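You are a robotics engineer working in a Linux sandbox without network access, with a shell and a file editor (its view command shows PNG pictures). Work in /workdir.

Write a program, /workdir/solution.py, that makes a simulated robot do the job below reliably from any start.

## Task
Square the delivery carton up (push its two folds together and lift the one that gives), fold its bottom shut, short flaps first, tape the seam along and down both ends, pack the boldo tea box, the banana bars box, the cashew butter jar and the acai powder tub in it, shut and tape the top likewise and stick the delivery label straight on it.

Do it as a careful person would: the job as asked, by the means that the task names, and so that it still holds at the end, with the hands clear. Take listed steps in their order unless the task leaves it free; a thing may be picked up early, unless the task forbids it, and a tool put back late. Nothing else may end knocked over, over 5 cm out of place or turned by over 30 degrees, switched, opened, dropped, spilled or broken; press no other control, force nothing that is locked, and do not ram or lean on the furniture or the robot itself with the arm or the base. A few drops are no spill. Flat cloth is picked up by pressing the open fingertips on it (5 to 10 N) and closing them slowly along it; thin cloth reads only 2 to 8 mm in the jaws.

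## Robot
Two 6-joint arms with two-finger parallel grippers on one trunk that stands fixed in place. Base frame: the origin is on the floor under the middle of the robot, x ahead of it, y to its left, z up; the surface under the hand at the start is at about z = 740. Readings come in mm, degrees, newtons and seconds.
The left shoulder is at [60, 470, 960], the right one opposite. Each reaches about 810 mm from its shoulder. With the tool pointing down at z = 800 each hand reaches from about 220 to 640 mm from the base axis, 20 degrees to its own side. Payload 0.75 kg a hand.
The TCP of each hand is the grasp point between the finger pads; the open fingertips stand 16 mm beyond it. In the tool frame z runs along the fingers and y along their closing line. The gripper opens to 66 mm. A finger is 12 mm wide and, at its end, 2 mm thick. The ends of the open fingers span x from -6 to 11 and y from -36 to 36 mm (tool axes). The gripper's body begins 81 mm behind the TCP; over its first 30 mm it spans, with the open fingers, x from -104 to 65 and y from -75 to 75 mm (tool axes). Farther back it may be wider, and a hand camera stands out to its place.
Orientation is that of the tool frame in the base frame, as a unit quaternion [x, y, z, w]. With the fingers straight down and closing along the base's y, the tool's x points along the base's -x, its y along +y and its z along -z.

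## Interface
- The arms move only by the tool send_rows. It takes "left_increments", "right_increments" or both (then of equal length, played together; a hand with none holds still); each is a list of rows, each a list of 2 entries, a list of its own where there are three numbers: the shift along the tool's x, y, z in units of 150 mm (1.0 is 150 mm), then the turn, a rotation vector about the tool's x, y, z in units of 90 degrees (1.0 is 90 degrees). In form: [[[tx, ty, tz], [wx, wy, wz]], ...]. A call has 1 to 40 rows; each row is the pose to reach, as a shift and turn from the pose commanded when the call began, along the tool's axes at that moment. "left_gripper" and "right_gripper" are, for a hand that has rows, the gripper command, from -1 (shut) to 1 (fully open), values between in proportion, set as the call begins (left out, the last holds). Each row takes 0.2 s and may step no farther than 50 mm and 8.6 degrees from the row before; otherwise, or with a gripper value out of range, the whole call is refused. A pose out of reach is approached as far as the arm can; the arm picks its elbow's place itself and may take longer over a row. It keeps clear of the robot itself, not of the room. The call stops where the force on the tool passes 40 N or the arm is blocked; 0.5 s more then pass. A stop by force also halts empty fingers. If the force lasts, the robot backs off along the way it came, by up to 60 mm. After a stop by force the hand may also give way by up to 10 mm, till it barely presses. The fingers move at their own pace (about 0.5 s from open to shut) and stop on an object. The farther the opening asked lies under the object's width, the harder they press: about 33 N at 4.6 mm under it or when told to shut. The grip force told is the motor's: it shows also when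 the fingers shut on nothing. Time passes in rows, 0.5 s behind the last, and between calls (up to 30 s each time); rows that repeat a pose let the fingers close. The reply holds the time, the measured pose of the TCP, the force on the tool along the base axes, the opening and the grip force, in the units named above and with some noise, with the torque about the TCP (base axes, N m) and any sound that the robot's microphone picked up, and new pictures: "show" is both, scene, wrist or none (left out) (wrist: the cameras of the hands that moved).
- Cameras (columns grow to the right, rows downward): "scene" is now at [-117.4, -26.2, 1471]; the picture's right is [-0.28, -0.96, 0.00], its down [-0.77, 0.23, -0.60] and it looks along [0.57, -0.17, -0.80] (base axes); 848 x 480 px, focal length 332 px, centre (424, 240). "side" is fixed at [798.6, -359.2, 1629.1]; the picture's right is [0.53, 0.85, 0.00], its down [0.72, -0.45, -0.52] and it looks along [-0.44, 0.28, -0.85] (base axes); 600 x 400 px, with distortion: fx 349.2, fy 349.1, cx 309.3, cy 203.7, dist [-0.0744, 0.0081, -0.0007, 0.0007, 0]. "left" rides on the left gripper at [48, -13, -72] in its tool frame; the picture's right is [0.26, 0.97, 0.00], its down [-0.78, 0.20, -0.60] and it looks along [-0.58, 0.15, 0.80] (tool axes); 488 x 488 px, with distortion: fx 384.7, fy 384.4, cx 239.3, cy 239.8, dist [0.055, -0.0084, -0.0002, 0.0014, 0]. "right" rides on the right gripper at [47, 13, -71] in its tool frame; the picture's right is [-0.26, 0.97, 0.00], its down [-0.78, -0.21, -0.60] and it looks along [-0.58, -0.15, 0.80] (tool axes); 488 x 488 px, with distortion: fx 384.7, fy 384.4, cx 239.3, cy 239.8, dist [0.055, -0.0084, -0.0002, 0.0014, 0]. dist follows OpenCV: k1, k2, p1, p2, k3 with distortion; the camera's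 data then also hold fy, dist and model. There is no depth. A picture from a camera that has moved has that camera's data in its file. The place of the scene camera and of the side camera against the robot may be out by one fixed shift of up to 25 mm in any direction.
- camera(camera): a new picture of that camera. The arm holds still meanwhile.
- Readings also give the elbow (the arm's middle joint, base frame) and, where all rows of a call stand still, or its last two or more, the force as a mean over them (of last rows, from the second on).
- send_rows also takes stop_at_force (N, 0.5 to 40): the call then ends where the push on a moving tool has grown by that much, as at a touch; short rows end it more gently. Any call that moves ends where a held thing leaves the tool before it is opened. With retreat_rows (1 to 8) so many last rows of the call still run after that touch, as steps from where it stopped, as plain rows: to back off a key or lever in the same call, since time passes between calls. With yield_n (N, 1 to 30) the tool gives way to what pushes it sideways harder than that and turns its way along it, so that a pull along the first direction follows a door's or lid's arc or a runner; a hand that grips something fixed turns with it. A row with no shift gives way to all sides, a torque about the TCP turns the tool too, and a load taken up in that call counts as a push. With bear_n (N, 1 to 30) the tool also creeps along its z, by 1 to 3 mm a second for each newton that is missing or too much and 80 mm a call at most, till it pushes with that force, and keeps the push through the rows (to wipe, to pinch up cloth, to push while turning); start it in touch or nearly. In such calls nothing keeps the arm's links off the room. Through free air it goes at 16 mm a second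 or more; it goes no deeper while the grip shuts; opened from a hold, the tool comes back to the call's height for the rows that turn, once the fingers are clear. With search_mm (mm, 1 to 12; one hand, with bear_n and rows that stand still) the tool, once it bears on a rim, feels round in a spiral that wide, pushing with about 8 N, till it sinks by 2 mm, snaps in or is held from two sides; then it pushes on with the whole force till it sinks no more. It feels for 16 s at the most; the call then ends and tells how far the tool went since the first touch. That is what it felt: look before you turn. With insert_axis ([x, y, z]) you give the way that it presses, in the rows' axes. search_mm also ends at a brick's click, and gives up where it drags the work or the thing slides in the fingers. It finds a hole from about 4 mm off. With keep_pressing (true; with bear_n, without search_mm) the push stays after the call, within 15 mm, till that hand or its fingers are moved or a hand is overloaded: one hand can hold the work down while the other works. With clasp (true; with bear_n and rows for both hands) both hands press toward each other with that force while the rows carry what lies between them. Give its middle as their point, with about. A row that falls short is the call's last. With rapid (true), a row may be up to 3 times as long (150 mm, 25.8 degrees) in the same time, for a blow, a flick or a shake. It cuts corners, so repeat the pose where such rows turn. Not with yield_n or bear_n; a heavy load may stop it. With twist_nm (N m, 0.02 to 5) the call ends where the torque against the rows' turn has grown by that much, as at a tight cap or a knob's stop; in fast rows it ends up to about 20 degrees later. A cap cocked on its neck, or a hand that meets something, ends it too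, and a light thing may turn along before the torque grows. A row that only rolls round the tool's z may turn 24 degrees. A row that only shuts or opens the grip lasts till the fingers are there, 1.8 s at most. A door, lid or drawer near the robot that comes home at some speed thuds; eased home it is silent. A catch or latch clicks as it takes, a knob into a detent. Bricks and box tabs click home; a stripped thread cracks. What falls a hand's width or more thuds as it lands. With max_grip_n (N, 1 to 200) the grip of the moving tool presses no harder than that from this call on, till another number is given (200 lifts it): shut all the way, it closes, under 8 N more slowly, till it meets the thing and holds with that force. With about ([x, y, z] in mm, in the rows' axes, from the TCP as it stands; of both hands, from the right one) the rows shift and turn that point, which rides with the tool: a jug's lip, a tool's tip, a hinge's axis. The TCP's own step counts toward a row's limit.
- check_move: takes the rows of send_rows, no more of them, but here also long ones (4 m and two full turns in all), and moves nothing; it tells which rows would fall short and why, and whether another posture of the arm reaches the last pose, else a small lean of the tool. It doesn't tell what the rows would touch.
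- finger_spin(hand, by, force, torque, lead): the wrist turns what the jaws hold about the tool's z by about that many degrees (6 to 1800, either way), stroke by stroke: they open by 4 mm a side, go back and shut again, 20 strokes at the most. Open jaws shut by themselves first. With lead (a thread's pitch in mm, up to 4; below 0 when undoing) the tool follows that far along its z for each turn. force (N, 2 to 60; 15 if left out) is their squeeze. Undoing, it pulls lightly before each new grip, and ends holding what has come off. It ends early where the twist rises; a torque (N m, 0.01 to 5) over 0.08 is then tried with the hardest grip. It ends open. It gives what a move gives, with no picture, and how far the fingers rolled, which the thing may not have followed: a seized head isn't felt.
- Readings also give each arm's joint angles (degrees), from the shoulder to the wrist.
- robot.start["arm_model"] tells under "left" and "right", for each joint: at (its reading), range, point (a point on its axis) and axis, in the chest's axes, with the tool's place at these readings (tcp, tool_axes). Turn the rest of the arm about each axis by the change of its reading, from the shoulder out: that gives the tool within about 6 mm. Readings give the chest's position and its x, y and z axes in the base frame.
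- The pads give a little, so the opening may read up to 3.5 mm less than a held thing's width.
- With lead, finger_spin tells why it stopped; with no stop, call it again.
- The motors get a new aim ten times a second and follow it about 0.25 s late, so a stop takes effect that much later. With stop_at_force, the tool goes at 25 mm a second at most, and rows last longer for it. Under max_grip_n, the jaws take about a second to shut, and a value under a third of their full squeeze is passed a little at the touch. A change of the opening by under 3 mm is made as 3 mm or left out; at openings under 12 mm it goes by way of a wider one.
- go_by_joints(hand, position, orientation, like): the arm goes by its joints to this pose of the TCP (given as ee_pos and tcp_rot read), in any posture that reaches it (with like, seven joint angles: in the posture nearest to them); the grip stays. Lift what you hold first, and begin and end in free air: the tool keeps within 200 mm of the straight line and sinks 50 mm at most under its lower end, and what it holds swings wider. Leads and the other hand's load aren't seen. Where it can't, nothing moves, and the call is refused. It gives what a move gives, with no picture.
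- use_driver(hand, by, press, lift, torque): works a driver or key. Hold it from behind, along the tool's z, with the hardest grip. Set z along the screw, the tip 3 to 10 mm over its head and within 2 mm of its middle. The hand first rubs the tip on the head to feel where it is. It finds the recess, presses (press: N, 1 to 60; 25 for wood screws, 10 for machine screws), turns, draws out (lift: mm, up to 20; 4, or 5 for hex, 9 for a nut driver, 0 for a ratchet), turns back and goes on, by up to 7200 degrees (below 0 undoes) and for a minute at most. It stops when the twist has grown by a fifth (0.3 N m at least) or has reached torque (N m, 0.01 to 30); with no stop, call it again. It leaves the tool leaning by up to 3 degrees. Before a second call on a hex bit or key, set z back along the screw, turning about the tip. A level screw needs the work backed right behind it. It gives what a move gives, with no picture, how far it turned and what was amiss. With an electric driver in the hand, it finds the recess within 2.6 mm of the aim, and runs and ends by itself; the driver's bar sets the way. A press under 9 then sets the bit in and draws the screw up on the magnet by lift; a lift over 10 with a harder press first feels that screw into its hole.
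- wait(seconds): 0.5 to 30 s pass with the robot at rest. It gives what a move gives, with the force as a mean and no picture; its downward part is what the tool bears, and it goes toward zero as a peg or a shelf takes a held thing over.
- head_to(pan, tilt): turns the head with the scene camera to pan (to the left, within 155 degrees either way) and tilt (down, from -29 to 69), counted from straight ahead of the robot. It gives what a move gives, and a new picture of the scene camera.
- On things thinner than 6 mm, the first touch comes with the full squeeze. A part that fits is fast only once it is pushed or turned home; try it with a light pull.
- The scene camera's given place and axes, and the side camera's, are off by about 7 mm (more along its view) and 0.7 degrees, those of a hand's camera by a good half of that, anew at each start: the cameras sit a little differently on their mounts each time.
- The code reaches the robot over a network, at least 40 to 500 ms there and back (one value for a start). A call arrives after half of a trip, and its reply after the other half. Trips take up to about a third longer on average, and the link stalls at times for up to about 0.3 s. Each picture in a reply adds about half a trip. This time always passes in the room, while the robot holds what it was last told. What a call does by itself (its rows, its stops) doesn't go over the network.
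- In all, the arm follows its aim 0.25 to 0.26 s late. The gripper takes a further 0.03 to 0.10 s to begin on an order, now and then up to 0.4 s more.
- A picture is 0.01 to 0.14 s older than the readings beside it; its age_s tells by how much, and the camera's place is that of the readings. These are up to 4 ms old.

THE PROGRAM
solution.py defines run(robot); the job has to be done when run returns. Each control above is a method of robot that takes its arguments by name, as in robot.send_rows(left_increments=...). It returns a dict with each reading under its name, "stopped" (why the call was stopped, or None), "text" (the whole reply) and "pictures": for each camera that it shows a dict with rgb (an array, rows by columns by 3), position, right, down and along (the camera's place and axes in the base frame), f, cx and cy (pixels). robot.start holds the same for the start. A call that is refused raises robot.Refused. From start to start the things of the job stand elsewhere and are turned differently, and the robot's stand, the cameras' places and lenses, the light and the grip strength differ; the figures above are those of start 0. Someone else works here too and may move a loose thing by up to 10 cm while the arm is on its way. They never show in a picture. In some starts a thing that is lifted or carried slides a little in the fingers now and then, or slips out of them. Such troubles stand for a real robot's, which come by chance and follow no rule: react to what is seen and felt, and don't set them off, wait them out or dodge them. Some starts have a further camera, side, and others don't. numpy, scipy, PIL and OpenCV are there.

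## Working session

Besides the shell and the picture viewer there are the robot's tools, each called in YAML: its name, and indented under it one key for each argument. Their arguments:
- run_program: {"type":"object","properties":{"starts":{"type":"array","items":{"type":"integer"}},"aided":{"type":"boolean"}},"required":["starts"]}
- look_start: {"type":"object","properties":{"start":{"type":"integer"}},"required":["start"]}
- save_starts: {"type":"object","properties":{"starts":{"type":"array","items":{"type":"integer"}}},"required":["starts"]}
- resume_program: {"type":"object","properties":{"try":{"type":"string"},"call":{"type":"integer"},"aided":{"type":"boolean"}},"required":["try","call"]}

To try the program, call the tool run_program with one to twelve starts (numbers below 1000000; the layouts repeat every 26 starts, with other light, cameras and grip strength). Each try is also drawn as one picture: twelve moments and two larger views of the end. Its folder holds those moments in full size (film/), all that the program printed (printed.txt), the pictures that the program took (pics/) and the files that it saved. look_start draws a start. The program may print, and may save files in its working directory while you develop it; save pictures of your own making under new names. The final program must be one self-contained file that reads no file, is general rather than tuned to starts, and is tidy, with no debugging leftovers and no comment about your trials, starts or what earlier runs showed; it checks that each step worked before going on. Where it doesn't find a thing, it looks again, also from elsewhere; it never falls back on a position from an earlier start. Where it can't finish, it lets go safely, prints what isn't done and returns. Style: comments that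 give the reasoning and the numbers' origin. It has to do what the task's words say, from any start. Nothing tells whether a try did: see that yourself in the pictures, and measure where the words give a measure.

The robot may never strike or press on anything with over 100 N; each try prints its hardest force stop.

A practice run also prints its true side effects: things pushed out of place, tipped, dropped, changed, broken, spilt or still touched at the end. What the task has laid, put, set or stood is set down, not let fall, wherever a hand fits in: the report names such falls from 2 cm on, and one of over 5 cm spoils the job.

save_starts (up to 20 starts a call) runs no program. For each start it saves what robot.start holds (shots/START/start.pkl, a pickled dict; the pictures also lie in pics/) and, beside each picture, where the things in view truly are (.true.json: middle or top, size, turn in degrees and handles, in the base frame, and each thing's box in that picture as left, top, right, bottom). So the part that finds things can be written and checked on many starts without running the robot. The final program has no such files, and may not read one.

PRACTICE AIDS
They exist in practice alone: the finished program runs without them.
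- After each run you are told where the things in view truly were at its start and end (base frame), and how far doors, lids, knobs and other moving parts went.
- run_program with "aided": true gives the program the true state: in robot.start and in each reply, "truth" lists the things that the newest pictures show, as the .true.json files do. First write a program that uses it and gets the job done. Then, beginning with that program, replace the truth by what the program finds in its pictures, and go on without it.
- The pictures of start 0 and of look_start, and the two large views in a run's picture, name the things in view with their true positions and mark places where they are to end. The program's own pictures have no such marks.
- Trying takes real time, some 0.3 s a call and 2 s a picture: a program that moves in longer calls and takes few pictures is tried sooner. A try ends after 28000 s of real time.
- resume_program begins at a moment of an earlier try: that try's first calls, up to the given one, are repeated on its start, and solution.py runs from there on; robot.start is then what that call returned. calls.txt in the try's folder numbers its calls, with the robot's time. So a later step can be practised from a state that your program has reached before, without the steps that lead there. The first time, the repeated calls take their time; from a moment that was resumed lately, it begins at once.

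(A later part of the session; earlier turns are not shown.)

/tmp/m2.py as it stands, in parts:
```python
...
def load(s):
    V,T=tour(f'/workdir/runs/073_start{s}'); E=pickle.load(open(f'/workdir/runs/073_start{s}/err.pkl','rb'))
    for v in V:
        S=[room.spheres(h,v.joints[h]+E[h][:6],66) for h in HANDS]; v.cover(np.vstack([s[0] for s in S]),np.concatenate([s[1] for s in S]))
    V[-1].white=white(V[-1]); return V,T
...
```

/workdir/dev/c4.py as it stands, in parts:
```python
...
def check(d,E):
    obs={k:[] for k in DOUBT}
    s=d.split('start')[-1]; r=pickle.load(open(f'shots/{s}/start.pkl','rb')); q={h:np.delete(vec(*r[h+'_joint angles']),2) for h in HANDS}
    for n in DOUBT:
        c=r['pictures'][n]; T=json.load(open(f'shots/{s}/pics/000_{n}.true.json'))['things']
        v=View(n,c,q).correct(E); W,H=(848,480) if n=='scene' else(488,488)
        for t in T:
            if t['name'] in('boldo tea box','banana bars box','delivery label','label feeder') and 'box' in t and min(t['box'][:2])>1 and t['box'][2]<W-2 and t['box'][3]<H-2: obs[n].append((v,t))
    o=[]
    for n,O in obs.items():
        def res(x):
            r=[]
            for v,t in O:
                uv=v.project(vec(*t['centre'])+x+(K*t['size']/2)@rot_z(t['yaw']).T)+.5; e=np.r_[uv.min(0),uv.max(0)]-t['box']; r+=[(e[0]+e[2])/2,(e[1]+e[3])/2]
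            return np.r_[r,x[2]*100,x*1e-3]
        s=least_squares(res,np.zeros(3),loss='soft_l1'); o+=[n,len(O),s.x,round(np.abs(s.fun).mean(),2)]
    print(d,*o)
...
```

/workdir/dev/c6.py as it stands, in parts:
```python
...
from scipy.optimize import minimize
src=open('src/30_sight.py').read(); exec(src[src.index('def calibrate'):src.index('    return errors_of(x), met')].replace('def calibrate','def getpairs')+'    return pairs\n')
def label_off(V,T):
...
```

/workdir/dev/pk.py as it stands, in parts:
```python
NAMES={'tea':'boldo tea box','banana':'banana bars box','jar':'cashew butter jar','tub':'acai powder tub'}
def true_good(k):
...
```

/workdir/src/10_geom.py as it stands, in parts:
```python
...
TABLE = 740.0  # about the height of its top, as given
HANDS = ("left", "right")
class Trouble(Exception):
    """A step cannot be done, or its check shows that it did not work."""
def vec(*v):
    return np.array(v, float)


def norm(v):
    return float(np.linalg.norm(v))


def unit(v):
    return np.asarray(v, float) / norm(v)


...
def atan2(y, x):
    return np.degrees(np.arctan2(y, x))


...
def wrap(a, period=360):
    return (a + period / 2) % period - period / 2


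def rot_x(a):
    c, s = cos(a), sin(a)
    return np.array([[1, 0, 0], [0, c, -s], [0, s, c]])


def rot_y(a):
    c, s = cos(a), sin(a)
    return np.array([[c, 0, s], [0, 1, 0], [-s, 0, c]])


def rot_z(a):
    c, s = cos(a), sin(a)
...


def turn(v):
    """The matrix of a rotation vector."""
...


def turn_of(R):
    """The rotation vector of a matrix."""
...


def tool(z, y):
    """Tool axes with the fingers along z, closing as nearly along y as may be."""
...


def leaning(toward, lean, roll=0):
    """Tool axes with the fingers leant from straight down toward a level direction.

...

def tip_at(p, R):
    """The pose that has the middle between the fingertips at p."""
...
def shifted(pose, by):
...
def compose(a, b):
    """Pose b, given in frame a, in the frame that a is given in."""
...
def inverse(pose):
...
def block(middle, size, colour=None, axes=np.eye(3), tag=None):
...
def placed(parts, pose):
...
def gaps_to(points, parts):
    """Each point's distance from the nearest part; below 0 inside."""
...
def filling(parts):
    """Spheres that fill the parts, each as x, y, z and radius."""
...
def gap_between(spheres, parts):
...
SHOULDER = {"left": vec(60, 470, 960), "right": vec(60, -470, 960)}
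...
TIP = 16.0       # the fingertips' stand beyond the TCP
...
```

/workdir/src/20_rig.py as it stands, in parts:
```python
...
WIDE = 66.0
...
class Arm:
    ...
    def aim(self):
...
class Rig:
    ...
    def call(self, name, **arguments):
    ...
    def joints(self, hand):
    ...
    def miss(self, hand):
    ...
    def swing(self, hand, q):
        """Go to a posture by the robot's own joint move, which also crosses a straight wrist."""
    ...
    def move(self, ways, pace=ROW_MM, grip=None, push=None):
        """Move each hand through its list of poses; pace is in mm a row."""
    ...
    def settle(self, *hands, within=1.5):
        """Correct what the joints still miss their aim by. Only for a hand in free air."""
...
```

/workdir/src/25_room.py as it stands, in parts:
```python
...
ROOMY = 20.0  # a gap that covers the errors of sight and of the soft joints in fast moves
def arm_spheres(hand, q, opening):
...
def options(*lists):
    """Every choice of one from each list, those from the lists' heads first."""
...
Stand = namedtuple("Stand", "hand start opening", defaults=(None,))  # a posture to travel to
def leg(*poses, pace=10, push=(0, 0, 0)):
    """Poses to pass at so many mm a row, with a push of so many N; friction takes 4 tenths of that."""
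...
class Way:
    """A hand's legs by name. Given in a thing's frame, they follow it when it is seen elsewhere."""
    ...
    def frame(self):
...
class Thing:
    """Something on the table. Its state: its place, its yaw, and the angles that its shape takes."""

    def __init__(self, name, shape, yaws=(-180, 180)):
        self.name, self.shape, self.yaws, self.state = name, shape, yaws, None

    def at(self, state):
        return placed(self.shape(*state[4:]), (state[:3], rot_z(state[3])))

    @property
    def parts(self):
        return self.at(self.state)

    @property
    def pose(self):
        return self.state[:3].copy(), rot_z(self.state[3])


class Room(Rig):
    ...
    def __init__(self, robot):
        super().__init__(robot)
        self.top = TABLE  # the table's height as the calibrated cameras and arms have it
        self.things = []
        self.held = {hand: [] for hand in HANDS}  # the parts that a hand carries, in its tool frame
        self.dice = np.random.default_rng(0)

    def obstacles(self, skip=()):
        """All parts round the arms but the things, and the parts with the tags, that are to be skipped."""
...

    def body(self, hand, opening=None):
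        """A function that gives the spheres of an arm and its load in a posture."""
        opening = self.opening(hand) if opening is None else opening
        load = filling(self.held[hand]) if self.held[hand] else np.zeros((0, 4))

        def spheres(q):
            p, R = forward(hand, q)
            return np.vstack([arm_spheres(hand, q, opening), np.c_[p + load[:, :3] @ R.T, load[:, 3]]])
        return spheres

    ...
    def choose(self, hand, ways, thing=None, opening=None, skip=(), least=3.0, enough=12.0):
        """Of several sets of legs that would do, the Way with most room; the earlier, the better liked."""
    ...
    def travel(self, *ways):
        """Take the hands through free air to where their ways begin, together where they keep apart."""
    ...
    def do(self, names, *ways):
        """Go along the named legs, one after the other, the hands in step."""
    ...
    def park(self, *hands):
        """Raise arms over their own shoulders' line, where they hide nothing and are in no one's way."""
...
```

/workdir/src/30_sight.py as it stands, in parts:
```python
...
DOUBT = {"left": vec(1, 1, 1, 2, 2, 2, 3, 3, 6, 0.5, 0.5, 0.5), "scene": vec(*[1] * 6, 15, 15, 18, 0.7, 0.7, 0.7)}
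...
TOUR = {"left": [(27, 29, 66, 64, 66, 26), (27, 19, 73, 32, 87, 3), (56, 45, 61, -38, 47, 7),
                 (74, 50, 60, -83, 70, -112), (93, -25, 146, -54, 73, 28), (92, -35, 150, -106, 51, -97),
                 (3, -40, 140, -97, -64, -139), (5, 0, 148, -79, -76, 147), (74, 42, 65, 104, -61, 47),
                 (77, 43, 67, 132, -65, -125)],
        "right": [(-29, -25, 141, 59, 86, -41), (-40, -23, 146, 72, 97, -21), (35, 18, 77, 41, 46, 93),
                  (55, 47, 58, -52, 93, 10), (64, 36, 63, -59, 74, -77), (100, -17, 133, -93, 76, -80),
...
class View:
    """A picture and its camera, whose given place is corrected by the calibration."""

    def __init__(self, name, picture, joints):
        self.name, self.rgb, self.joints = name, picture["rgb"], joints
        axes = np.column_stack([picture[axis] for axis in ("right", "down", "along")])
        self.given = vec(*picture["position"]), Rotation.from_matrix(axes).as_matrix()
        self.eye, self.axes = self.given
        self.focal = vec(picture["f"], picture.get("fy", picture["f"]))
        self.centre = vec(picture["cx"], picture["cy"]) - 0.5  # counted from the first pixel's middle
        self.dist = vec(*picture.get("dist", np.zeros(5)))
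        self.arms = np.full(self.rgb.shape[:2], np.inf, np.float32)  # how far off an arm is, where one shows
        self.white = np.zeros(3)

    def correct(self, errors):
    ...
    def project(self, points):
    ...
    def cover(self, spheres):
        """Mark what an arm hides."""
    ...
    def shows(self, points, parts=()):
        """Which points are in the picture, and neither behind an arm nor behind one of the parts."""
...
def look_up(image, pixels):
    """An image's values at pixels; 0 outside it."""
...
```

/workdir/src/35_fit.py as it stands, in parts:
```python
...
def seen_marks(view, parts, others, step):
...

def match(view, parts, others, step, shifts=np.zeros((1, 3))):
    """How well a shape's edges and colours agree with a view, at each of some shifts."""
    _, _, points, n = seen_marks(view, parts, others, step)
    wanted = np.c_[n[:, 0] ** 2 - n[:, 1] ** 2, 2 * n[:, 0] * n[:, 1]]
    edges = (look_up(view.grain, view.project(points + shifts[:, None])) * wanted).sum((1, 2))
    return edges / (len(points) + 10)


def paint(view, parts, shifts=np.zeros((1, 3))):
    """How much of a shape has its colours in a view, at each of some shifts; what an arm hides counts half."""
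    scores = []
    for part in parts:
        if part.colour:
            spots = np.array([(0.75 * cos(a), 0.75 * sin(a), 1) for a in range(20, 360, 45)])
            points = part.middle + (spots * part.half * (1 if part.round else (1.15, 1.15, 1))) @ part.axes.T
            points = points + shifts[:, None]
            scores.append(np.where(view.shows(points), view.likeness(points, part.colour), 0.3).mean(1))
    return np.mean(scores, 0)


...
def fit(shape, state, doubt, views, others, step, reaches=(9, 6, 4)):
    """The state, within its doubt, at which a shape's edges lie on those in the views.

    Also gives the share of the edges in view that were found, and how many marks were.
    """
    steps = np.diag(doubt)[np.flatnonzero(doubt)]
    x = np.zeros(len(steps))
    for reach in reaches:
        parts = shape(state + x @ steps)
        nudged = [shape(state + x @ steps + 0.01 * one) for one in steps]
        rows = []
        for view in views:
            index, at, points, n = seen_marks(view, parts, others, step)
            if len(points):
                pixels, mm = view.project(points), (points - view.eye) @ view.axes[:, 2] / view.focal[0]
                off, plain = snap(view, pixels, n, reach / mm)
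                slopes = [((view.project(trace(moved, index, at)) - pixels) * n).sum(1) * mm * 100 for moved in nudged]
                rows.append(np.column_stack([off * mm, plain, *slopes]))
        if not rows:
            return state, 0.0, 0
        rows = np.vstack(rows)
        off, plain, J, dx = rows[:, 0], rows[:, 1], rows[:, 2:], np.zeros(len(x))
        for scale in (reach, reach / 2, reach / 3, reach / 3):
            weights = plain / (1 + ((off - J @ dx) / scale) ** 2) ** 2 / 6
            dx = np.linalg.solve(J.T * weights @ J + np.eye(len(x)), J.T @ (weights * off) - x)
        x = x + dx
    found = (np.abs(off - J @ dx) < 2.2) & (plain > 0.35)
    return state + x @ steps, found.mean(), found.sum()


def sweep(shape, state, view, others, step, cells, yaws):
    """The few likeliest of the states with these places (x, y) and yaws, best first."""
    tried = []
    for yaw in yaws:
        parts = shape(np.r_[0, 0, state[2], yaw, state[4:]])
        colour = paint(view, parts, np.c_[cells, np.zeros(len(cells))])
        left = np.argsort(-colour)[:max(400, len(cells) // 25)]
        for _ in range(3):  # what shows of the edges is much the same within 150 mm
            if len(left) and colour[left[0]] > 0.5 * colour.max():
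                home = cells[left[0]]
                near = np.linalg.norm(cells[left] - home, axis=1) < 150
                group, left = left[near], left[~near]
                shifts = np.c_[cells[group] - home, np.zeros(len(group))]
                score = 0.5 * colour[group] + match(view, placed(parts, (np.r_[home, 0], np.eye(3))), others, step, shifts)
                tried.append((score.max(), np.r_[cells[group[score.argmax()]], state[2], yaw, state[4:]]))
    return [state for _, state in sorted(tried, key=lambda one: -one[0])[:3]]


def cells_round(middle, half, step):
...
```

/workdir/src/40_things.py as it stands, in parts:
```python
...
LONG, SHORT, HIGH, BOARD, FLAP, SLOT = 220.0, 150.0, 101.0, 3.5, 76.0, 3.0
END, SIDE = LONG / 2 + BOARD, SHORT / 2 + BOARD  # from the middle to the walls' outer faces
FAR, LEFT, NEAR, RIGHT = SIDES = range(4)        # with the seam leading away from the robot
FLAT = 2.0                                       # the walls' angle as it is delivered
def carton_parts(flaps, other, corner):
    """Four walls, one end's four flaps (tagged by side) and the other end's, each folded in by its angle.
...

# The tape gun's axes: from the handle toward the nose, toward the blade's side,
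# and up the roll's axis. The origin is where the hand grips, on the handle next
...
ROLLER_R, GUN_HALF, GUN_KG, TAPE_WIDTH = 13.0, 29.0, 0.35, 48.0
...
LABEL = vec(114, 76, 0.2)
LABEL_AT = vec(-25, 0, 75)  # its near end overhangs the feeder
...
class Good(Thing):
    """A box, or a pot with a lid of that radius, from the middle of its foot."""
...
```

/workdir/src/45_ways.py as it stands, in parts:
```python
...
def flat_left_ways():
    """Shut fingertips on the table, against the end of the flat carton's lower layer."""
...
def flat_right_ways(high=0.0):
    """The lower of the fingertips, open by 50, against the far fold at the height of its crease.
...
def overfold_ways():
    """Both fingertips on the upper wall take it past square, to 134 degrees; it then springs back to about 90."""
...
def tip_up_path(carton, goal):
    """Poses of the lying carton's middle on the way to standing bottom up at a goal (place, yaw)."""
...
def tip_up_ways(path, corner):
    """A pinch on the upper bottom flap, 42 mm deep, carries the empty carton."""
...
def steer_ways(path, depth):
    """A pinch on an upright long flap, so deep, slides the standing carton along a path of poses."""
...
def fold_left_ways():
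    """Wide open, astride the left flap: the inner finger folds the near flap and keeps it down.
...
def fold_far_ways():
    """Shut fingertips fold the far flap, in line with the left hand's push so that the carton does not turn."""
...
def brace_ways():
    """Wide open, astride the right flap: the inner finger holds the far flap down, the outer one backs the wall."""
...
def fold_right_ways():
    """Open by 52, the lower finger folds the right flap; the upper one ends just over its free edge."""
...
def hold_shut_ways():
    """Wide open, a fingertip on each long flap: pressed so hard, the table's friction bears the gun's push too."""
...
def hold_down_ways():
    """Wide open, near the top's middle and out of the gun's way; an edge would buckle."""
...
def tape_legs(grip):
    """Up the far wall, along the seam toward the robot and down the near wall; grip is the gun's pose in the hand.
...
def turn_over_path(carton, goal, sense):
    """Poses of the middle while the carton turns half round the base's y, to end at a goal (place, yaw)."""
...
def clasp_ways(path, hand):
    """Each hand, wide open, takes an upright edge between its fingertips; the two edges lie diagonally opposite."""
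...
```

```bash
cd /workdir && python3 - <<'E'
s=open('src/30_sight.py').read()
s=s.replace('''    def __init__(self, name, picture, joints):
        self.name, self.rgb, self.joints = name, picture["rgb"], joints
''','''    def __init__(self, name, picture, joints, openings=None):
        self.name, self.rgb, self.joints, self.openings = name, picture["rgb"], joints, openings
''')
open('src/30_sight.py','w').write(s)
s=open('src/25_room.py').read()
s=s.replace('''        self.held = {hand: [] for hand in HANDS}  # the parts that a hand carries, in its tool frame
''','''        self.held = {}    # by hand, the thing that it carries and that thing's pose in the tool frame
''')
s=s.replace('''        load = filling(self.held[hand]) if self.held[hand] else np.zeros((0, 4))
''','''        load = filling(self.load(hand)) if hand in self.held else np.zeros((0, 4))
''')
s=s.replace('''    def body(self''','''    def load(self, hand):
        thing, grip = self.held[hand]
        return placed(thing.shape(), grip)

    def body(self''')
open('src/25_room.py','w').write(s)
s=open('src/35_fit.py').read()
a=s.index("def match("); b=s.index("def paint(")
s=s[:a]+'''def match(views, parts, others, step, shifts=np.zeros((1, 3))):
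    """From 0 to about 0.8, how well the edges of a shape that show agree with views, at each of some shifts."""
    score, count = np.zeros(len(shifts)), 6
    for view in views:
        _, _, points, n = seen_marks(view, parts, others, step)
        wanted = np.c_[n[:, 0] ** 2 - n[:, 1] ** 2, 2 * n[:, 0] * n[:, 1]]
        score += (look_up(view.grain, view.project(points + shifts[:, None])) * wanted).sum((1, 2))
        count += len(points)
    return score / count


'''+s[b:]
s=s.replace('''    """The state, within its doubt, at which a shape's edges lie on those in the views.

    Also gives the share of the edges in view that were found, and how many marks were.
    """
''','''    """The state, within its doubt, at which a shape's edges lie on those in the views."""
''')
s=s.replace('''            return state, 0.0, 0
''','''            break
''')
s=s.replace('''    found = (np.abs(off - J @ dx) < 2.2) & (plain > 0.35)
    return state + x @ steps, found.mean(), found.sum()
''','''    return state + x @ steps
''')
s=s.replace("match(view, placed","match([view], placed")
s=s.replace("left = np.argsort(-colour)[:max(400, len(cells) // 25)]","left = np.argsort(-colour)[:keep]").replace("step, cells, yaws):","step, cells, yaws, keep=300):")
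open('src/35_fit.py','w').write(s)
E
cat >> src/45_ways.py <<'E'
def bearing(hand, p):
    """The yaw of the way from a hand's shoulder to a place; leaning that way, the hand reaches farthest."""
    return atan2(*(p[:2] - SHOULDER[hand][:2])[::-1])


def pick_ways(good, hand, lean, depth, ahead=0, rolls=(-90, 90)):
    """The fingers close level across a good's width, their tips so deep under its top."""
    yaw = wrap(bearing(hand, good.state) - good.state[3])
    yaws = yaw + vec(0, 20, -20, 40, -40, 60, -60, 85, -85) if good.round else (0, 180) if abs(yaw) < 90 else (180, 0)
    for roll, yaw in itertools.product(rolls, yaws):
        toward = rot_z(yaw) @ X
        grasp = tip_at(toward * ahead + Z * (good.size[2] - depth), leaning(toward, lean, roll))
        yield dict(over=leg(shifted(grasp, (depth + 35) * Z)), down=leg(grasp, pace=20),
                   up=leg(shifted(grasp, 45 * Z), pace=20))


def put_legs(pose, lift):
    return dict(over=leg(shifted(pose, 35 * Z)), down=leg(shifted(pose, 12 * Z), pose, pace=8),
                up=leg(shifted(pose, lift * Z), pace=25))


# How a good is gripped and where it goes, along and across the seam. The boxes
# stand across the two ends and the pots between them. The hand's rail is nearly
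# as long as the carton, so it stays over the middle: a box goes in tilted, lands
# on its inner edge and rocks flat. Pitch and lean keep the camera off the long flaps.
Berth = namedtuple("Berth", "depth ahead lean pitch tilt along across")


def berth_pose(good, berth):
    """The good's pose in the carton's frame as it is let go, just on the short flaps that are its floor."""
    floor = vec(berth.along, berth.across, BOARD - HIGH)
    if good.round:
        return floor - 2 * Z, rot_z(90 * np.sign(berth.across))
    outward = np.sign(berth.along)
    tilted = rot_x(berth.pitch) @ rot_y(-berth.tilt * outward)
    corner = vec(outward * good.size[1], good.size[0], 0) / 2
    return floor - corner * Y + tilted @ corner, tilted @ rot_z(90)


LABEL_PINCH = 14.0           # how far the fingers take the label's end
LABEL_PLACE = vec(0, 35, 0)  # as the leaflet has it: in the middle of one flap, its edge on the seam


def label_pick_ways():
    """Nearly level fingers take the end that overhangs the feeder, and lift the label off."""
    for lean, yaw, flip in options((72, 66), (0,), (0, 180)):
        pinch = tip_at(LABEL_AT - X * (LABEL[0] / 2 - LABEL_PINCH), leaning(rot_z(yaw) @ X, lean, flip))
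        yield dict(over=leg(shifted(pinch, -35 * X)), down=leg(pinch, pace=12), up=leg(shifted(pinch, 100 * Z)))


def label_lay_legs(R, along):
    """The label hangs 50 mm; its far end touches first, and the fingers (axes R) come down on an arc about that."""
    free = LABEL[0] - LABEL_PINCH

    def at(z, steeper=0, back=0):
        x = LABEL[0] / 2 - np.sqrt(free ** 2 - min(z, 51) ** 2) - back
        return tip_at(LABEL_PLACE + vec(along + x, 0, BOARD + z), rot_y(steeper) @ R)
    return dict(over=leg(at(75)), lay=leg(at(52), at(40), at(28, 2), at(15, 5), at(3, 8), pace=6),
                peel=leg(at(4, 8, 12), at(10, 8, 35), pace=4), away=leg(at(50, 8, 70), pace=25))


def label_rub_ways():
    """Leaning fingertips, open by 46, hold the label's far end down and then slide along it."""
    for lean, roll in options((-25, -18, 25), (90, -90)):
        def at(along, up=0):
            return tip_at(LABEL_PLACE + vec(along, 0, BOARD + 2 + up), leaning(X, lean, roll))
        yield dict(over=leg(at(42, 35)), press=leg(at(42), push=-20 * Z), rub=leg(at(-50), push=-14 * Z),
                   away=leg(at(-50, 40), pace=20))


E
cat > src/50_bench.py <<'E'
# -------------------------------------------------------- seeing and handling
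SURE = 0.3  # a match from which on a thing counts as seen; a wrong place gives up to 0.2


def mark_step(thing):
    """A spacing that gives some hundred marks on a thing's edges."""
    return max(max(part.half) for part in thing.parts) / 10 + 2


class Bench(Room):
    """The robot at the table, with its cameras."""

    def __init__(self, robot):
        super().__init__(robot)
        self.errors = None
        self.whites = {}
        self.table = Thing("table", table_shape, (-20, 20))

    def shoot(self, camera):
        picture = self.call("camera", camera=camera)["pictures"][camera]
        return View(camera, picture, *({hand: read(hand) for hand in HANDS} for read in (self.read_joints, self.opening)))

    def develop(self, view):
        view.correct(self.errors)
        view.white = self.whites.get(view.name, view.white)
        for hand in HANDS:
            view.cover(arm_spheres(hand, view.joints[hand] + self.arms[hand].zero, view.openings[hand]))
        return view

    def look(self, *cameras):
        return [self.develop(self.shoot(camera)) for camera in cameras]

    def calibrate(self):
        """Look at the table from many postures, and learn from that where the joints and cameras truly are."""
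        # Till the things are found, the arms keep above the goods and short of the table's far half.
        unknown = Thing("unknown", lambda: [block((700, 0, 40), (1800, 3000, 80)), block((790, -150, 150), (400, 1000, 280))])
        unknown.state = vec(0, 0, TABLE, 0)
        self.things = [unknown]
        for hand in HANDS:
            self.arms[hand].q = self.joints(hand)
        for hand in HANDS:
            self.take_charge(hand)
        self.park(*HANDS)
        self.call("head_to", pan=-10, tilt=48)
        views = []
        for hand in HANDS:
            for q in TOUR[hand]:
                self.travel(Stand(hand, vec(*q)))
                views.append(self.shoot(hand))
            self.park(hand)
        views.insert(0, self.shoot("scene"))
        self.errors, _ = calibrate(views)
        for hand, arm in self.arms.items():
            arm.q, arm.zero = arm.q - arm.zero + self.errors[hand][:6], self.errors[hand][:6]
        self.things = []
        ahead = cells_round((520, -130), (150, 550), 10) @ np.eye(2, 3) + TABLE * Z
        tones = [look_up(view.tones, view.project(ahead))[view.shows(ahead)] for view in map(self.develop, views)]
        for camera in DOUBT:  # the brighter half of what lies ahead is bare table
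            seen = np.vstack([some for some, view in zip(tones, views) if view.name == camera])
            self.whites[camera] = np.median(seen[seen[:, 0] >= np.median(seen[:, 0])], 0)
        return list(map(self.develop, views))

    def take_charge(self, hand):
        """Rows count from the pose last commanded; a small joint move makes that a known one."""
        self.swing(hand, self.joints(hand) - vec(0, 2, 1, 0, 0, 0))

    def screens(self, thing):
        """The parts that may hide a thing."""
        carried = [placed(self.load(hand), self.pose(hand)) for hand in self.held if self.held[hand][0] is not thing]
        return sum(carried, self.obstacles((thing, "table")))

    def refit(self, thing, views, starts=None, rise=0):
        """Correct a thing's state, from the best of some guesses, if it does show there. Rise: its height's doubt."""
        others, step = self.screens(thing), mark_step(thing)
        doubt = np.r_[6, 6, rise, 4 * (np.ptp(thing.yaws) > 1), thing.loose]
        states = [fit(thing.at, start, doubt, views, others, step) for start in starts or [thing.state]]
        matches = [match(views, thing.at(state), others, step)[0] for state in states]
        if max(matches) >= SURE:
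            thing.state = states[np.argmax(matches)]
        return max(matches) >= SURE

    def search(self, thing, view, cells=None, yaws=None):
        """Seek a thing in a view at some places, else all over the table, within a range of yaws."""
        parts = thing.at(thing.state * np.r_[0, 0, 1, 0, np.ones(len(thing.loose))])
        if cells is None:
            cells = cells_round(self.table.state[:2], (480, 720), 8)
            cells = cells[self.inside_table(cells) > -20]
            core = min((part for part in parts if part.colour), key=lambda part: (not part.round, norm(part.middle[:2])))
            spots = cells[np.argsort(-paint(view, [core], (cells - core.middle[:2]) @ np.eye(2, 3)))[:1500]]
            cells = cells[cdist(cells, spots).min(1) <= norm(core.middle[:2]) + 1]
        reach = max(norm(part.middle[:2]) + max(part.half) for part in parts)
        yaws = np.arange(*(yaws or thing.yaws), atan2(14, reach))
        guesses = sweep(thing.at, thing.state, view, self.screens(thing), 2 * mark_step(thing), cells, yaws)
        return bool(guesses) and self.refit(thing, [view], guesses)

    def inside_table(self, points):
        """How far inside the table's edges points lie."""
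        p, R = self.table.pose
        return (self.table.parts[0].half[:2] - np.abs((points[..., :2] - p[:2]) @ R[:2, :2])).min(-1)

    def follow(self, thing, within=24):
        """See where a thing has got to that a hand has worked on."""
        view, = self.look("scene")
        yaws = thing.state[3] + np.clip(thing.yaws - np.mean(thing.yaws), -within / 2, within / 2)
        if not self.search(thing, view, cells_round(thing.state[:2], within, 4), tuple(yaws)):
            raise Trouble(f"the {thing.name} is not where it should be")
        return view

    def watch(self, hand, eyes, target):
        """A picture of a place by a hand's camera, from one of some points."""
        picture = self.robot.start["pictures"][hand]
        p, R = vec(*self.robot.start[hand + "_ee_pos"]), Rotation.from_quat(self.robot.start[hand + "_tcp_rot"]).as_matrix()
        mount = inverse(compose(inverse((p, R)), (vec(*picture["position"]), tool(picture["along"], R[:, 1]))))
        poses = [compose((eye, tool(target - eye, Y + 0.01 * X) @ rot_z(roll)), mount)
                 for eye in eyes for roll in range(0, 360, 30)]
        self.travel(self.choose(hand, (dict(over=leg(pose)) for pose in poses), least=ROOMY, enough=ROOMY))
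        return self.look(hand)[0]

    def find(self, *things):
        """Seek things with the arms out of the way; where the head's camera fails, the hands' look from above."""
        self.park(*(hand for hand in HANDS if not self.arms[hand].push.any()))
        view, = self.look("scene")
        lost = [thing for thing in things if not self.refit(thing, [view])]
        self.things = [thing for thing in self.things if thing not in lost]
        for hand, y in ((None, 0), ("left", 250), ("left", 0), ("right", -250), ("right", -550)):
            if hand and lost and not self.arms[hand].push.any():
                eyes = [vec(x, (y + SHOULDER[hand][1]) / 2, 1200) for x in (380, 300)]
                view = self.watch(hand, eyes, vec(480, y, self.top))
                self.park(hand)
            for thing in list(lost):
                if self.search(thing, view):
                    lost.remove(thing)
                    self.things.append(thing)
        self.things += lost
        if lost:
            raise Trouble("not to be found: " + ", ".join(thing.name for thing in lost))

    def reach(self, *ways):
        """Travel to where ways begin and look once more, for someone may have moved their thing meanwhile."""
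        thing, hands = ways[0].thing, [way.hand for way in ways]
        self.travel(*ways)
        if not self.refit(thing, self.look("scene", *hands)):
            raise Trouble(f"the {thing.name} has been moved")
        self.do("over", *ways)
        self.settle(*hands)

    def take(self, way, width, force, kg):
        """Grip a way's thing and lift it."""
        hand, thing = way.hand, way.thing
        self.reach(way)
        self.do("down", way)
        self.grip(rows=6, force=force, **{hand: 0})
        if abs(self.opening(hand) - width) > 7:
            raise Trouble(f"the fingers missed the {thing.name}")
        self.things.remove(thing)
        self.held[hand] = thing, inverse(way.legs["down"].poses[-1])
        self.arms[hand].load = kg
        self.do("up", way)

    def let_go(self, hand, opening):
        thing, grip = self.held.pop(hand)
        p, R = compose(self.pose(hand), grip)
        thing.state = vec(*p[:2], thing.state[2], atan2(R[1, 0], R[0, 0]))
        self.things.append(thing)
        self.arms[hand].load = 0.0
        self.grip(**{hand: opening})

    def set_down(self, way):
        self.travel(Stand(way.hand, way.start))
        self.settle(way.hand)
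        self.do("down", way)
        self.let_go(way.hand, way.opening)
        self.do("up", way)

    def check_grip(self, hand, doubt):
        """Measure how a thing sits in the fingers; doubt: of its shift and turn, along its own axes."""
        thing, grip = self.held[hand]
        pose, parts = compose(self.pose(hand), grip), thing.shape()
        views, others, step = self.look("scene", hand), self.screens(thing), mark_step(thing)

        def shape(x):
            return placed(parts, compose(pose, (x[:3], turn(x[3:]))))
        # It slips mostly by turning about the line between the pads.
        fits = [fit(shape, doubt * vec(0, 0, 0, 0, k, 0), doubt, views, others, step) for k in (0, 1, 2, -1)]
        matches = [match(views, shape(x), others, step)[0] for x in fits]
        if max(matches) < SURE:
            raise Trouble(f"the {thing.name} has slipped in the fingers")
        x = fits[np.argmax(matches)]
        self.held[hand] = thing, compose(grip, (x[:3], turn(x[3:])))
        return self.held[hand][1]


E
python3 - <<'E'
s=open('/workdir/src/25_room.py').read()
s=s.replace('''    """Something on the table. Its state: its place, its yaw, and the angles that its shape takes."""

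    def __init__(self, name, shape, yaws=(-180, 180)):
        self.name, self.shape, self.yaws, self.state = name, shape, yaws, None
''','''    """Something on the table. Its state: its place, its yaw, and the angles that its shape takes.

    yaws: the range that its yaw is sought in; loose: by how much each of the angles may be off.
    """

    def __init__(self, name, shape, yaws=(-180, 180), loose=()):
        self.name, self.shape, self.yaws, self.loose, self.state = name, shape, yaws, loose, None
''')
open('/workdir/src/25_room.py','w').write(s)
E
cat > src/60_job.py <<'E'
# ------------------------------------------------------------------- the job
# Where the carton stands (y, and the seam's yaw), from the arms' lengths: for
# folding and taping both hands reach it there, for packing the right one reaches
# down into it. It stands as near as x = 430, or as the table's edge allows.
FOLDING, PACKING, TURNED = (-135, -27), (-280, -27), (-220, 35)
NEAREST = 430.0
GENTLE = 24.0  # N of grip that hold the goods and leave a light box whole
GUN_GRASP = np.zeros(3), np.diag([1.0, -1, -1])  # this way round the wrist's roll is in mid-range while taping


class Job(Bench):
    def __init__(self, robot):
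        super().__init__(robot)
        self.carton = Thing("carton", lying_carton, (-145, -35), (0,))
        self.gun = Thing("tape gun", gun_shape)
        self.feeder = Thing("label feeder", feeder_shape)
        self.leaflet = Thing("leaflet", leaflet_shape, (-45, 45))
        self.berths = {Good("boldo tea box", (100, 50, 60), "green"): Berth(20, 20, 13, 8, 16, -46, 16),
                       Good("banana bars box", (100, 45, 42), "yellow"): Berth(16, 20, 9, 12, 12, 36, 16),
                       Good("cashew butter jar", (54, 54, 66), "brown", 25): Berth(17, 0, 22, 0, 0, -4, -37),
                       Good("acai powder tub", (52, 52, 75), "purple", 24.4): Berth(22, 0, 22, 0, 0, -4, 37)}
        self.loose_goods = list(self.berths)
        self.gun_home = None

    # -- getting ready
    def survey(self):
        """Calibrate, and find everything."""
        views = self.calibrate()
        self.table.state = vec(0, 0, TABLE, 0)
        if not self.search(self.table, views[0], cells_round((640, -180), (150, 250), 10)):
            raise Trouble("the table's edges do not show")
        things = [self.carton, self.leaflet, self.gun, self.feeder, *self.loose_goods]
        for thing in things:
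            thing.state = np.r_[0, 0, TABLE + GUN_HALF * (thing is self.gun), 0, [FLAT] * len(thing.loose)]
        self.things = [thing for thing in things if self.search(thing, views[0])]
        self.find(*things)
        self.refit(self.carton, views, rise=8)
        self.refit(self.carton, views, rise=8)
        self.top = self.carton.state[2]
        for thing in things[1:]:
            thing.state[2] += self.top - TABLE
            self.refit(thing, views, rise=2)

    def station(self, y, yaw, z=None):
        """A state for the standing carton, with a corner at most 10 mm over the table's edge."""
        corners = np.array([rot_z(yaw) @ vec(-END, side * SIDE, 0) for side in (-1, 1)])
        x = next((x for x in np.arange(NEAREST, 520, 5) if self.inside_table(corners + (x, y, 0)).min() > -10), 520)
        return vec(x, y, self.carton.state[2] if z is None else z, yaw)

    # -- moving goods about
    def shift(self, good, hand, spots, suits):
        """Set a good down at the first of some spots that is free and suits; tells whether there is one."""
        opening, depth = min(WIDE, good.size[1] + 16), min(28, good.size[2] - 18)
        others = self.obstacles((good, "table"))
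        spots = np.c_[spots, np.full(len(spots), good.state[2])]
        spots = spots[(self.inside_table(spots) > 45) & (gaps_to(spots + 8 * Z, others) > good.size[1] / 2 + 28)]

        def put_ways(grasp):
            held_at = atan2(grasp[1][1, 2], grasp[1][0, 2])
            for spot, yaw in itertools.product(spots, (0, -25, 25)):
                state = np.r_[spot, bearing(hand, spot) + yaw - held_at]
                spheres = filling(good.at(state))
                if self.inside_table(spheres).min() > 27 and gap_between(spheres, others) > 25 and suits(state):
                    yield put_legs(compose((spot, rot_z(state[3])), grasp), depth + 25)

        for lean in (45, 30, 58, 15):
            try:
                pick = self.choose(hand, pick_ways(good, hand, lean, depth), good, opening, (good,))
                ways = itertools.islice(put_ways(pick.legs["down"].poses[0]), 60)
                put = self.choose(hand, ways, None, opening, (good,), least=8)
            except Trouble:
                continue
            self.take(pick, good.size[1] - 2, GENTLE, 0.1)
            self.set_down(put)
            self.find(good)
            return True
        return False

    def bring(self, good, hand, to, can_take):
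        """One hand sets a good down where the other can take it."""
        def suits(state):
            before, good.state = good.state, state
            try:
                return bool(can_take())
            except Trouble:
                return False
            finally:
                good.state = before
        spots = cells_round((420, 0), (200, 160), 20)
        return self.shift(good, hand, spots[np.argsort(np.linalg.norm(spots - SHOULDER[to][:2], axis=1))], suits)

    def make_room(self, *swept, but=None):
        """Set the goods aside that stand within some spheres."""
        spheres = np.vstack(swept)
        spheres = spheres[spheres[:, 2] - spheres[:, 3] < self.top + 110]
        spots = cells_round((420, 280), (200, 260), 20)
        spots = spots[np.argsort(np.linalg.norm(spots - (420, 480), axis=1))]
        for _ in range(8):
            goods = [good for good in self.loose_goods
                     if good is not but and len(spheres) and gap_between(spheres, good.parts) < 14]
            if not goods:
                return
            self.park(*HANDS)
            goods.sort(key=lambda good: -good.state[1])
            if not any(self.shift(good, "left", spots, lambda state: gap_between(spheres, good.at(state)) > 30)
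                       for good in goods) and not any(
                    self.bring(good, "right", "left", lambda: self.choose(
                        "left", pick_ways(good, "left", 45, 24), good, WIDE, (good,), least=8)) for good in goods):
                break
        raise Trouble("the goods leave no room to work")

    def plan(self, hand, ways, thing=None, opening=None, skip=(), **limits):
        """Choose a way, if need be one from which goods have to be set aside first."""
        ways = list(ways)
        try:
            return self.choose(hand, ways, thing, opening, skip, **limits)
        except Trouble:
            return self.choose(hand, ways, thing, opening, (*skip, *self.loose_goods), **limits)

    # -- squaring up
    def squaring_ways(self):
        skip = (self.carton, "table", *HANDS)
        return (self.plan("left", flat_left_ways(), self.carton, 0, skip, least=10),
                self.plan("right", flat_right_ways(), self.carton, 50, skip, least=10))

    def drag(self):
        """Slide the flat carton, by two fingertips pressed on it, to where both hands reach its folds."""
        carton, start = self.carton, self.carton.state.copy()
        fixed = self.obstacles((carton, "table", "stand", *self.loose_goods))
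        room = min(10, gap_between(filling(carton.parts), fixed) - 3)
        for y, yaw, ahead in options((-160, -135, -190, -110), (-90, -98, -82), (0, -25, 25)):
            x = max(NEAREST, NEAREST + 105 - self.inside_table(vec(NEAREST, y - 40))) + ahead
            carton.state = goal = vec(x, y, start[2], yaw, FLAT)
            swept = np.vstack([filling(carton.at(state)) for state in np.linspace(start, goal, 6)[1:]])
            try:
                if gap_between(swept, fixed) > room:
                    ways = list(map(self.swept, self.squaring_ways()))
                    break
            except Trouble:
                pass
            finally:
                carton.state = start.copy()
        else:
            raise Trouble("there is no place to square the carton up")
        self.make_room(swept, *ways)
        for _ in range(4):
            off = goal - carton.state
            if norm(off[:2]) < 15 and abs(off[3]) < 6:
                return
            frames = [(state[:3], rot_z(state[3])) for state in np.linspace(carton.state, goal, 5)]

            def legs(x, yaw):
                on = [compose(frame, tip_at(vec(x, 0, 10), leaning(rot_z(yaw) @ Y, 0))) for frame in frames]
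                return dict(over=leg(shifted(on[0], 35 * Z)), slide=leg(*on, pace=12, push=-16 * Z),
                            away=leg(shifted(on[-1], 35 * Z), pace=20))
            way = self.choose("right", (legs(*one) for one in options((85, 120, 160, 200), (0, 180))), None, WIDE,
                              (carton, "table"))
            self.travel(way)
            self.confirm(carton)
            self.do("slide away", way)
            carton.state = goal.copy()
            self.park("right")
            self.follow(carton, 60)

    def confirm(self, thing):
        """Make sure that no one has moved a thing since it was last seen."""
        before = thing.state.copy()
        if not self.refit(thing, self.look("scene")) or norm(thing.state[:2] - before[:2]) > 6:
            raise Trouble(f"the {thing.name} has been moved")

    def touch_down(self, way, height):
        """How much higher than thought the table is under a hand whose fingertips' middle then stands so high."""
        self.do("touch", way)
        p, R = self.pose(way.hand)
        return (p + TIP * R[:, 2])[2] - way.frame[0][2] - height * abs(R[2, 1])

    def square(self):
        """Push the folds together and lift the right one; then take the walls past square so that they stay."""
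        carton = self.carton
        self.drag()
        left, right = self.squaring_ways()
        self.make_room(self.swept(left), self.swept(right))
        self.reach(left, right)
        self.do("touch", left)
        high = self.touch_down(right, 27)
        for again in (0, -1.5, 1.5, 0):
            right = self.choose("right", (legs for legs in flat_right_ways(high + again)
                                          if np.allclose(legs["over"].poses[0][1], right.legs["over"].poses[0][1])),
                                carton, 50, (carton, "table", *HANDS), least=0)
            self.do("level", right)
            self.settle("right", within=0.7)
            self.do("meet squeeze", left, right)
            before = self.span()
            self.do("start", left, right)
            if self.span() < before - 3:  # opened by 24 degrees, the folds are 8 mm nearer
                break
            self.do("meet", left, right)
        else:
            raise Trouble("the flat carton does not open")
        self.do("rise stand", left, right)
        self.do("hold", right)
        self.do("away", left)
        carton.state[4], carton.loose = 85, (6,)
        self.park("left")
        self.follow(carton, 16)
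        R = self.arms["right"].aim[1]
        legs = min(overfold_ways(), key=lambda legs: norm(turn_of(R.T @ carton.pose[1] @ legs["past"].poses[0][1])))
        over = Way("right", legs, carton)
        self.do("past", over)
        self.call("wait", seconds=10)  # the creases set in about that time
        self.do("back ease away", over)
        carton.state[4] = 87
        self.follow(carton, 16)
        if abs(carton.state[4] - 90) > 14:
            raise Trouble("the carton does not stay square")

    def stand_up(self):
        """Stand the carton bottom up where it is to be folded."""
        carton = self.carton
        goal = self.station(*FOLDING, self.top + FLAP + HIGH)
        path = tip_up_path(carton, goal)
        way = self.plan("right", tip_up_ways(path, carton.state[4]), None, 40, (carton,))
        self.make_room(self.swept(way), *(filling(placed(carton_parts((0,) * 4, 0, 90), pose)) for pose in path))
        self.travel(way)
        self.confirm(carton)
        self.do("pinch", way)
        self.pinch()
        self.do("carry down", way)
        self.grip(right=40)
        self.do("away", way)
        carton.shape, carton.yaws, carton.loose = standing_carton, (-100, 80), (5, 5, 5, 5, 0)
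        carton.state = np.r_[goal, np.zeros(5)]
        self.follow(carton, 32)

    def pinch(self):
        self.grip(rows=4, right=0)
        if not 1 < self.opening("right") < 9:
            raise Trouble("the fingers missed the flap")

    def steer(self, y, yaw, depth=40):
        """Slide the open carton to a station."""
        carton, goal = self.carton, self.station(y, yaw)
        for _ in range(3):
            off = goal - carton.state[:4]
            if norm(off[:2]) < 18 and abs(off[3]) < 6:
                return
            states = np.linspace(carton.state, np.r_[goal, carton.state[4:]], 5)
            way = self.plan("right", steer_ways([(state[:3], rot_z(state[3])) for state in states], depth), None, 36, (carton,))
            self.make_room(self.swept(way), *(filling(carton.at(state)) for state in states))
            self.travel(way)
            self.confirm(carton)
            self.do("pinch", way)
            self.pinch()
            self.do("slide", way)
            self.grip(right=36)
            self.do("away", way)
            carton.state = states[-1]
            self.follow(carton, 40)

    # -- shutting an end
    def see_flaps(self, *expected):
        self.carton.state[4:8] = expected
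        self.follow(self.carton, 20)

    def shut(self):
        """Fold the upper end's flaps in, the short ones first. They spring half open again, but stay in order."""
        carton = self.carton
        self.steer(*FOLDING, 40 if self.loose_goods else 64)
        left = self.plan("left", fold_left_ways(), carton, WIDE, (carton, "right"))
        far = self.plan("right", fold_far_ways(), carton, 0, (FAR, "left"))
        self.make_room(self.swept(left), self.swept(far))
        self.reach(left, far)
        self.do("near", left, far)
        self.settle(*HANDS)
        self.do("tip lean flat", left, far)
        self.do("away", far)
        self.see_flaps(50, 0, 90, 0)
        brace = self.choose("right", brace_ways(), carton, WIDE, (carton,))
        self.travel(brace)
        self.do("hold", brace)
        self.do("roll roll_on cross crease", left)
        self.call("wait", seconds=4)
        self.do("brace", left)
        self.do("away", brace)
        self.see_flaps(85, 42, 90, 0)
        right = self.choose("right", fold_right_ways(), carton, 52, (carton, "left"))
        self.travel(right)
        self.do("tip_right lean_right flat_right", left, right)
        self.do("away", left)
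        self.call("wait", seconds=2)
        self.do("away", right)
        self.see_flaps(85, 47, 85, 47)

    # -- taping
    def take_gun(self):
        def legs():
            yield dict(over=leg(shifted(GUN_GRASP, 75 * Z)), down=leg(GUN_GRASP, pace=20),
                       up=leg(shifted(GUN_GRASP, 8 * Z), shifted(GUN_GRASP, 20 * Z), shifted(GUN_GRASP, 60 * Z), pace=14))
        self.take(self.choose("right", legs(), self.gun, 45, (self.gun, "table")), 20, 200, GUN_KG)
        self.gun_home = self.gun.pose

    def put_gun_back(self):
        legs = put_legs(shifted(compose(self.gun_home, inverse(self.held["right"][1])), Z), 75)
        self.set_down(self.choose("right", [legs], None, 45, ("table",), least=-20))

    def tape(self):
        """Hold the long flaps down and run one strip from the far wall over the seam down the near wall."""
        carton = self.carton
        hold = self.plan("left", hold_shut_ways(), carton, WIDE, (carton, "right"))
        self.park("right")
        self.reach(hold)
        self.do("near press", hold)
        if self.miss("left")[2] > 8:
            raise Trouble("the flaps do not shut")
        self.see_flaps(90, 90, 90, 90)
        self.find(self.gun)
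        self.take_gun()
        self.travel(self.choose("right", [tape_legs(inverse(GUN_GRASP))], carton, None, (carton, "left"), least=-10))
        gun = Way("right", tape_legs(self.check_grip("right", vec(3, 1, 3, 1, 4, 1))), carton)
        self.do("behind", gun)
        self.settle("right")
        self.heard = []
        self.do("stick climb mount begin", gun)
        self.do("away", hold)  # from here on the roller keeps the flaps down
        self.do("run dip", gun)
        down = self.choose("left", hold_down_ways(), carton, WIDE, (carton,))
        self.travel(down)
        self.do("press", down)
        self.do("dismount lean descend", gun)
        for cut in range(5):
            if "snap" not in self.heard:
                self.do(f"cut{cut}", gun)
        self.do("away", gun)
        self.do("away", down)
        self.park("left")
        self.put_gun_back()
        self.follow(carton)

    # -- packing
    def turn_over(self):
        """Clasp the carton between both hands and turn it onto its bottom."""
        carton = self.carton
        skip = (carton, *HANDS)
        for y, yaw, sense in options((0, -40, -80), (0, -15), (1, -1)):
            goal = self.station(TURNED[0] + y, TURNED[1] + yaw, self.top + BOARD + HIGH)
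            path = turn_over_path(carton, goal, sense)
            swept = np.vstack([filling(placed(carton_parts((90,) * 4, 0, 90), pose)) for _, pose in path])
            try:
                if gap_between(swept, self.obstacles((carton, "table", *self.loose_goods))) > 10:
                    ways = [self.plan(hand, clasp_ways(path, hand), None, WIDE, skip) for hand in HANDS]
                    break
            except Trouble:
                pass
        else:
            raise Trouble("the hands have no room to turn the carton over")
        self.make_room(swept, *map(self.swept, ways))
        self.travel(*ways)
        self.confirm(carton)
        self.settle(*HANDS)
        self.do("meet", *ways)
        left, right = (way.poses("turn") for way in ways)
        for first, last, pace in ((0, 1, 8), (1, 2, 8), (2, 4, 25), (4, 6, 25), (6, 9, 25), (9, 10, 25), (10, 11, 6)):
            clasp = 14 * unit(right[last - 1][0] - left[last - 1][0])
            self.move(dict(left=left[first:last], right=right[first:last]), pace, push=dict(left=clasp, right=-clasp))
        self.do("away", *ways)
        carton.state = np.r_[goal, 0, 0, 0, 0, 90]
        self.park(*HANDS)
        self.follow(carton, 40)

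    def pack(self, good):
        """The right hand lowers a good into the carton; the left one first brings it within its reach."""
        carton, berth, opening = self.carton, self.berths[good], min(WIDE, good.size[1] + 16)
        self.steer(*PACKING)

        def pick():
            return self.choose("right", pick_ways(good, "right", berth.lean, berth.depth, berth.ahead, (-90,)),
                               good, opening, (good, "left"), least=6)
        try:
            pick()
        except Trouble:
            self.park("right")
            if not self.bring(good, "left", "right", pick):
                way = self.plan("left", pick_ways(good, "left", 45, 24), good, opening, (good,))
                self.make_room(self.swept(way), but=good)
                self.bring(good, "left", "right", pick)
        self.take(pick(), good.size[1] - 2, GENTLE, 0.1)
        end = compose(berth_pose(good, berth), tip_at(vec(berth.ahead, 0, good.size[2] - berth.depth), leaning(X, berth.lean, -90)))
        legs = dict(over=leg(shifted(end, 198 * Z)), near=leg(shifted(end, 80 * Z), pace=25), down=leg(end, pace=12),
                    up=leg(shifted(end, 50 * Z), pace=15), away=leg(shifted(end, 170 * Z), pace=35))
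        way = self.choose("right", [legs], carton, None, (carton,))
        self.reach(way)
        self.do("near", way)
        self.settle("right")
        self.do("down", way)
        self.let_go("right", good.size[1] + 10)
        self.things.remove(good)
        self.loose_goods.remove(good)
        self.do("up away", way)
        self.follow(carton)

    # -- the label
    def label(self):
        """The left hand lays the label on; the right one holds it while the left peels its fingers off, and rubs it."""
        carton = self.carton
        pick = self.choose("left", label_pick_ways(), self.feeder, 24, (self.feeder,))
        self.reach(pick)
        self.do("down", pick)
        self.grip(left=0)
        self.do("up", pick)
        pinch = pick.legs["down"].poses[0]
        hanging = [block(LABEL_AT - 28 * Z, (100, 76, 56))]
        self.held["left"] = Thing("label", lambda: hanging), inverse(pinch)
        lay = self.choose("left", [label_lay_legs(pinch[1], 0)], carton, None, (carton,))
        self.reach(lay)
        self.do("lay", lay)
        del self.held["left"]
        rub = self.choose("right", label_rub_ways(), carton, 46, (carton, "left"))
        self.travel(rub)
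        self.do("press", rub)
        self.grip(left=14)
        self.do("peel away", lay)
        self.park("left")
        self.do("rub away", rub)
        self.park("right")

    def stages(self):
        packing = [(f"pack the {good.name}", lambda good=good: self.pack(good)) for good in self.berths]
        return [("find the things", self.survey), ("square the carton up", self.square), ("stand it bottom up", self.stand_up),
                ("shut the bottom", self.shut), ("tape the bottom", self.tape), ("turn the carton over", self.turn_over),
                *packing, ("shut the top", self.shut), ("tape the top", self.tape), ("stick the label on", self.label)]


def run(robot):
    job = Job(robot)
    for name, stage in job.stages():
        stage()
E
```

```text
(no output)
```

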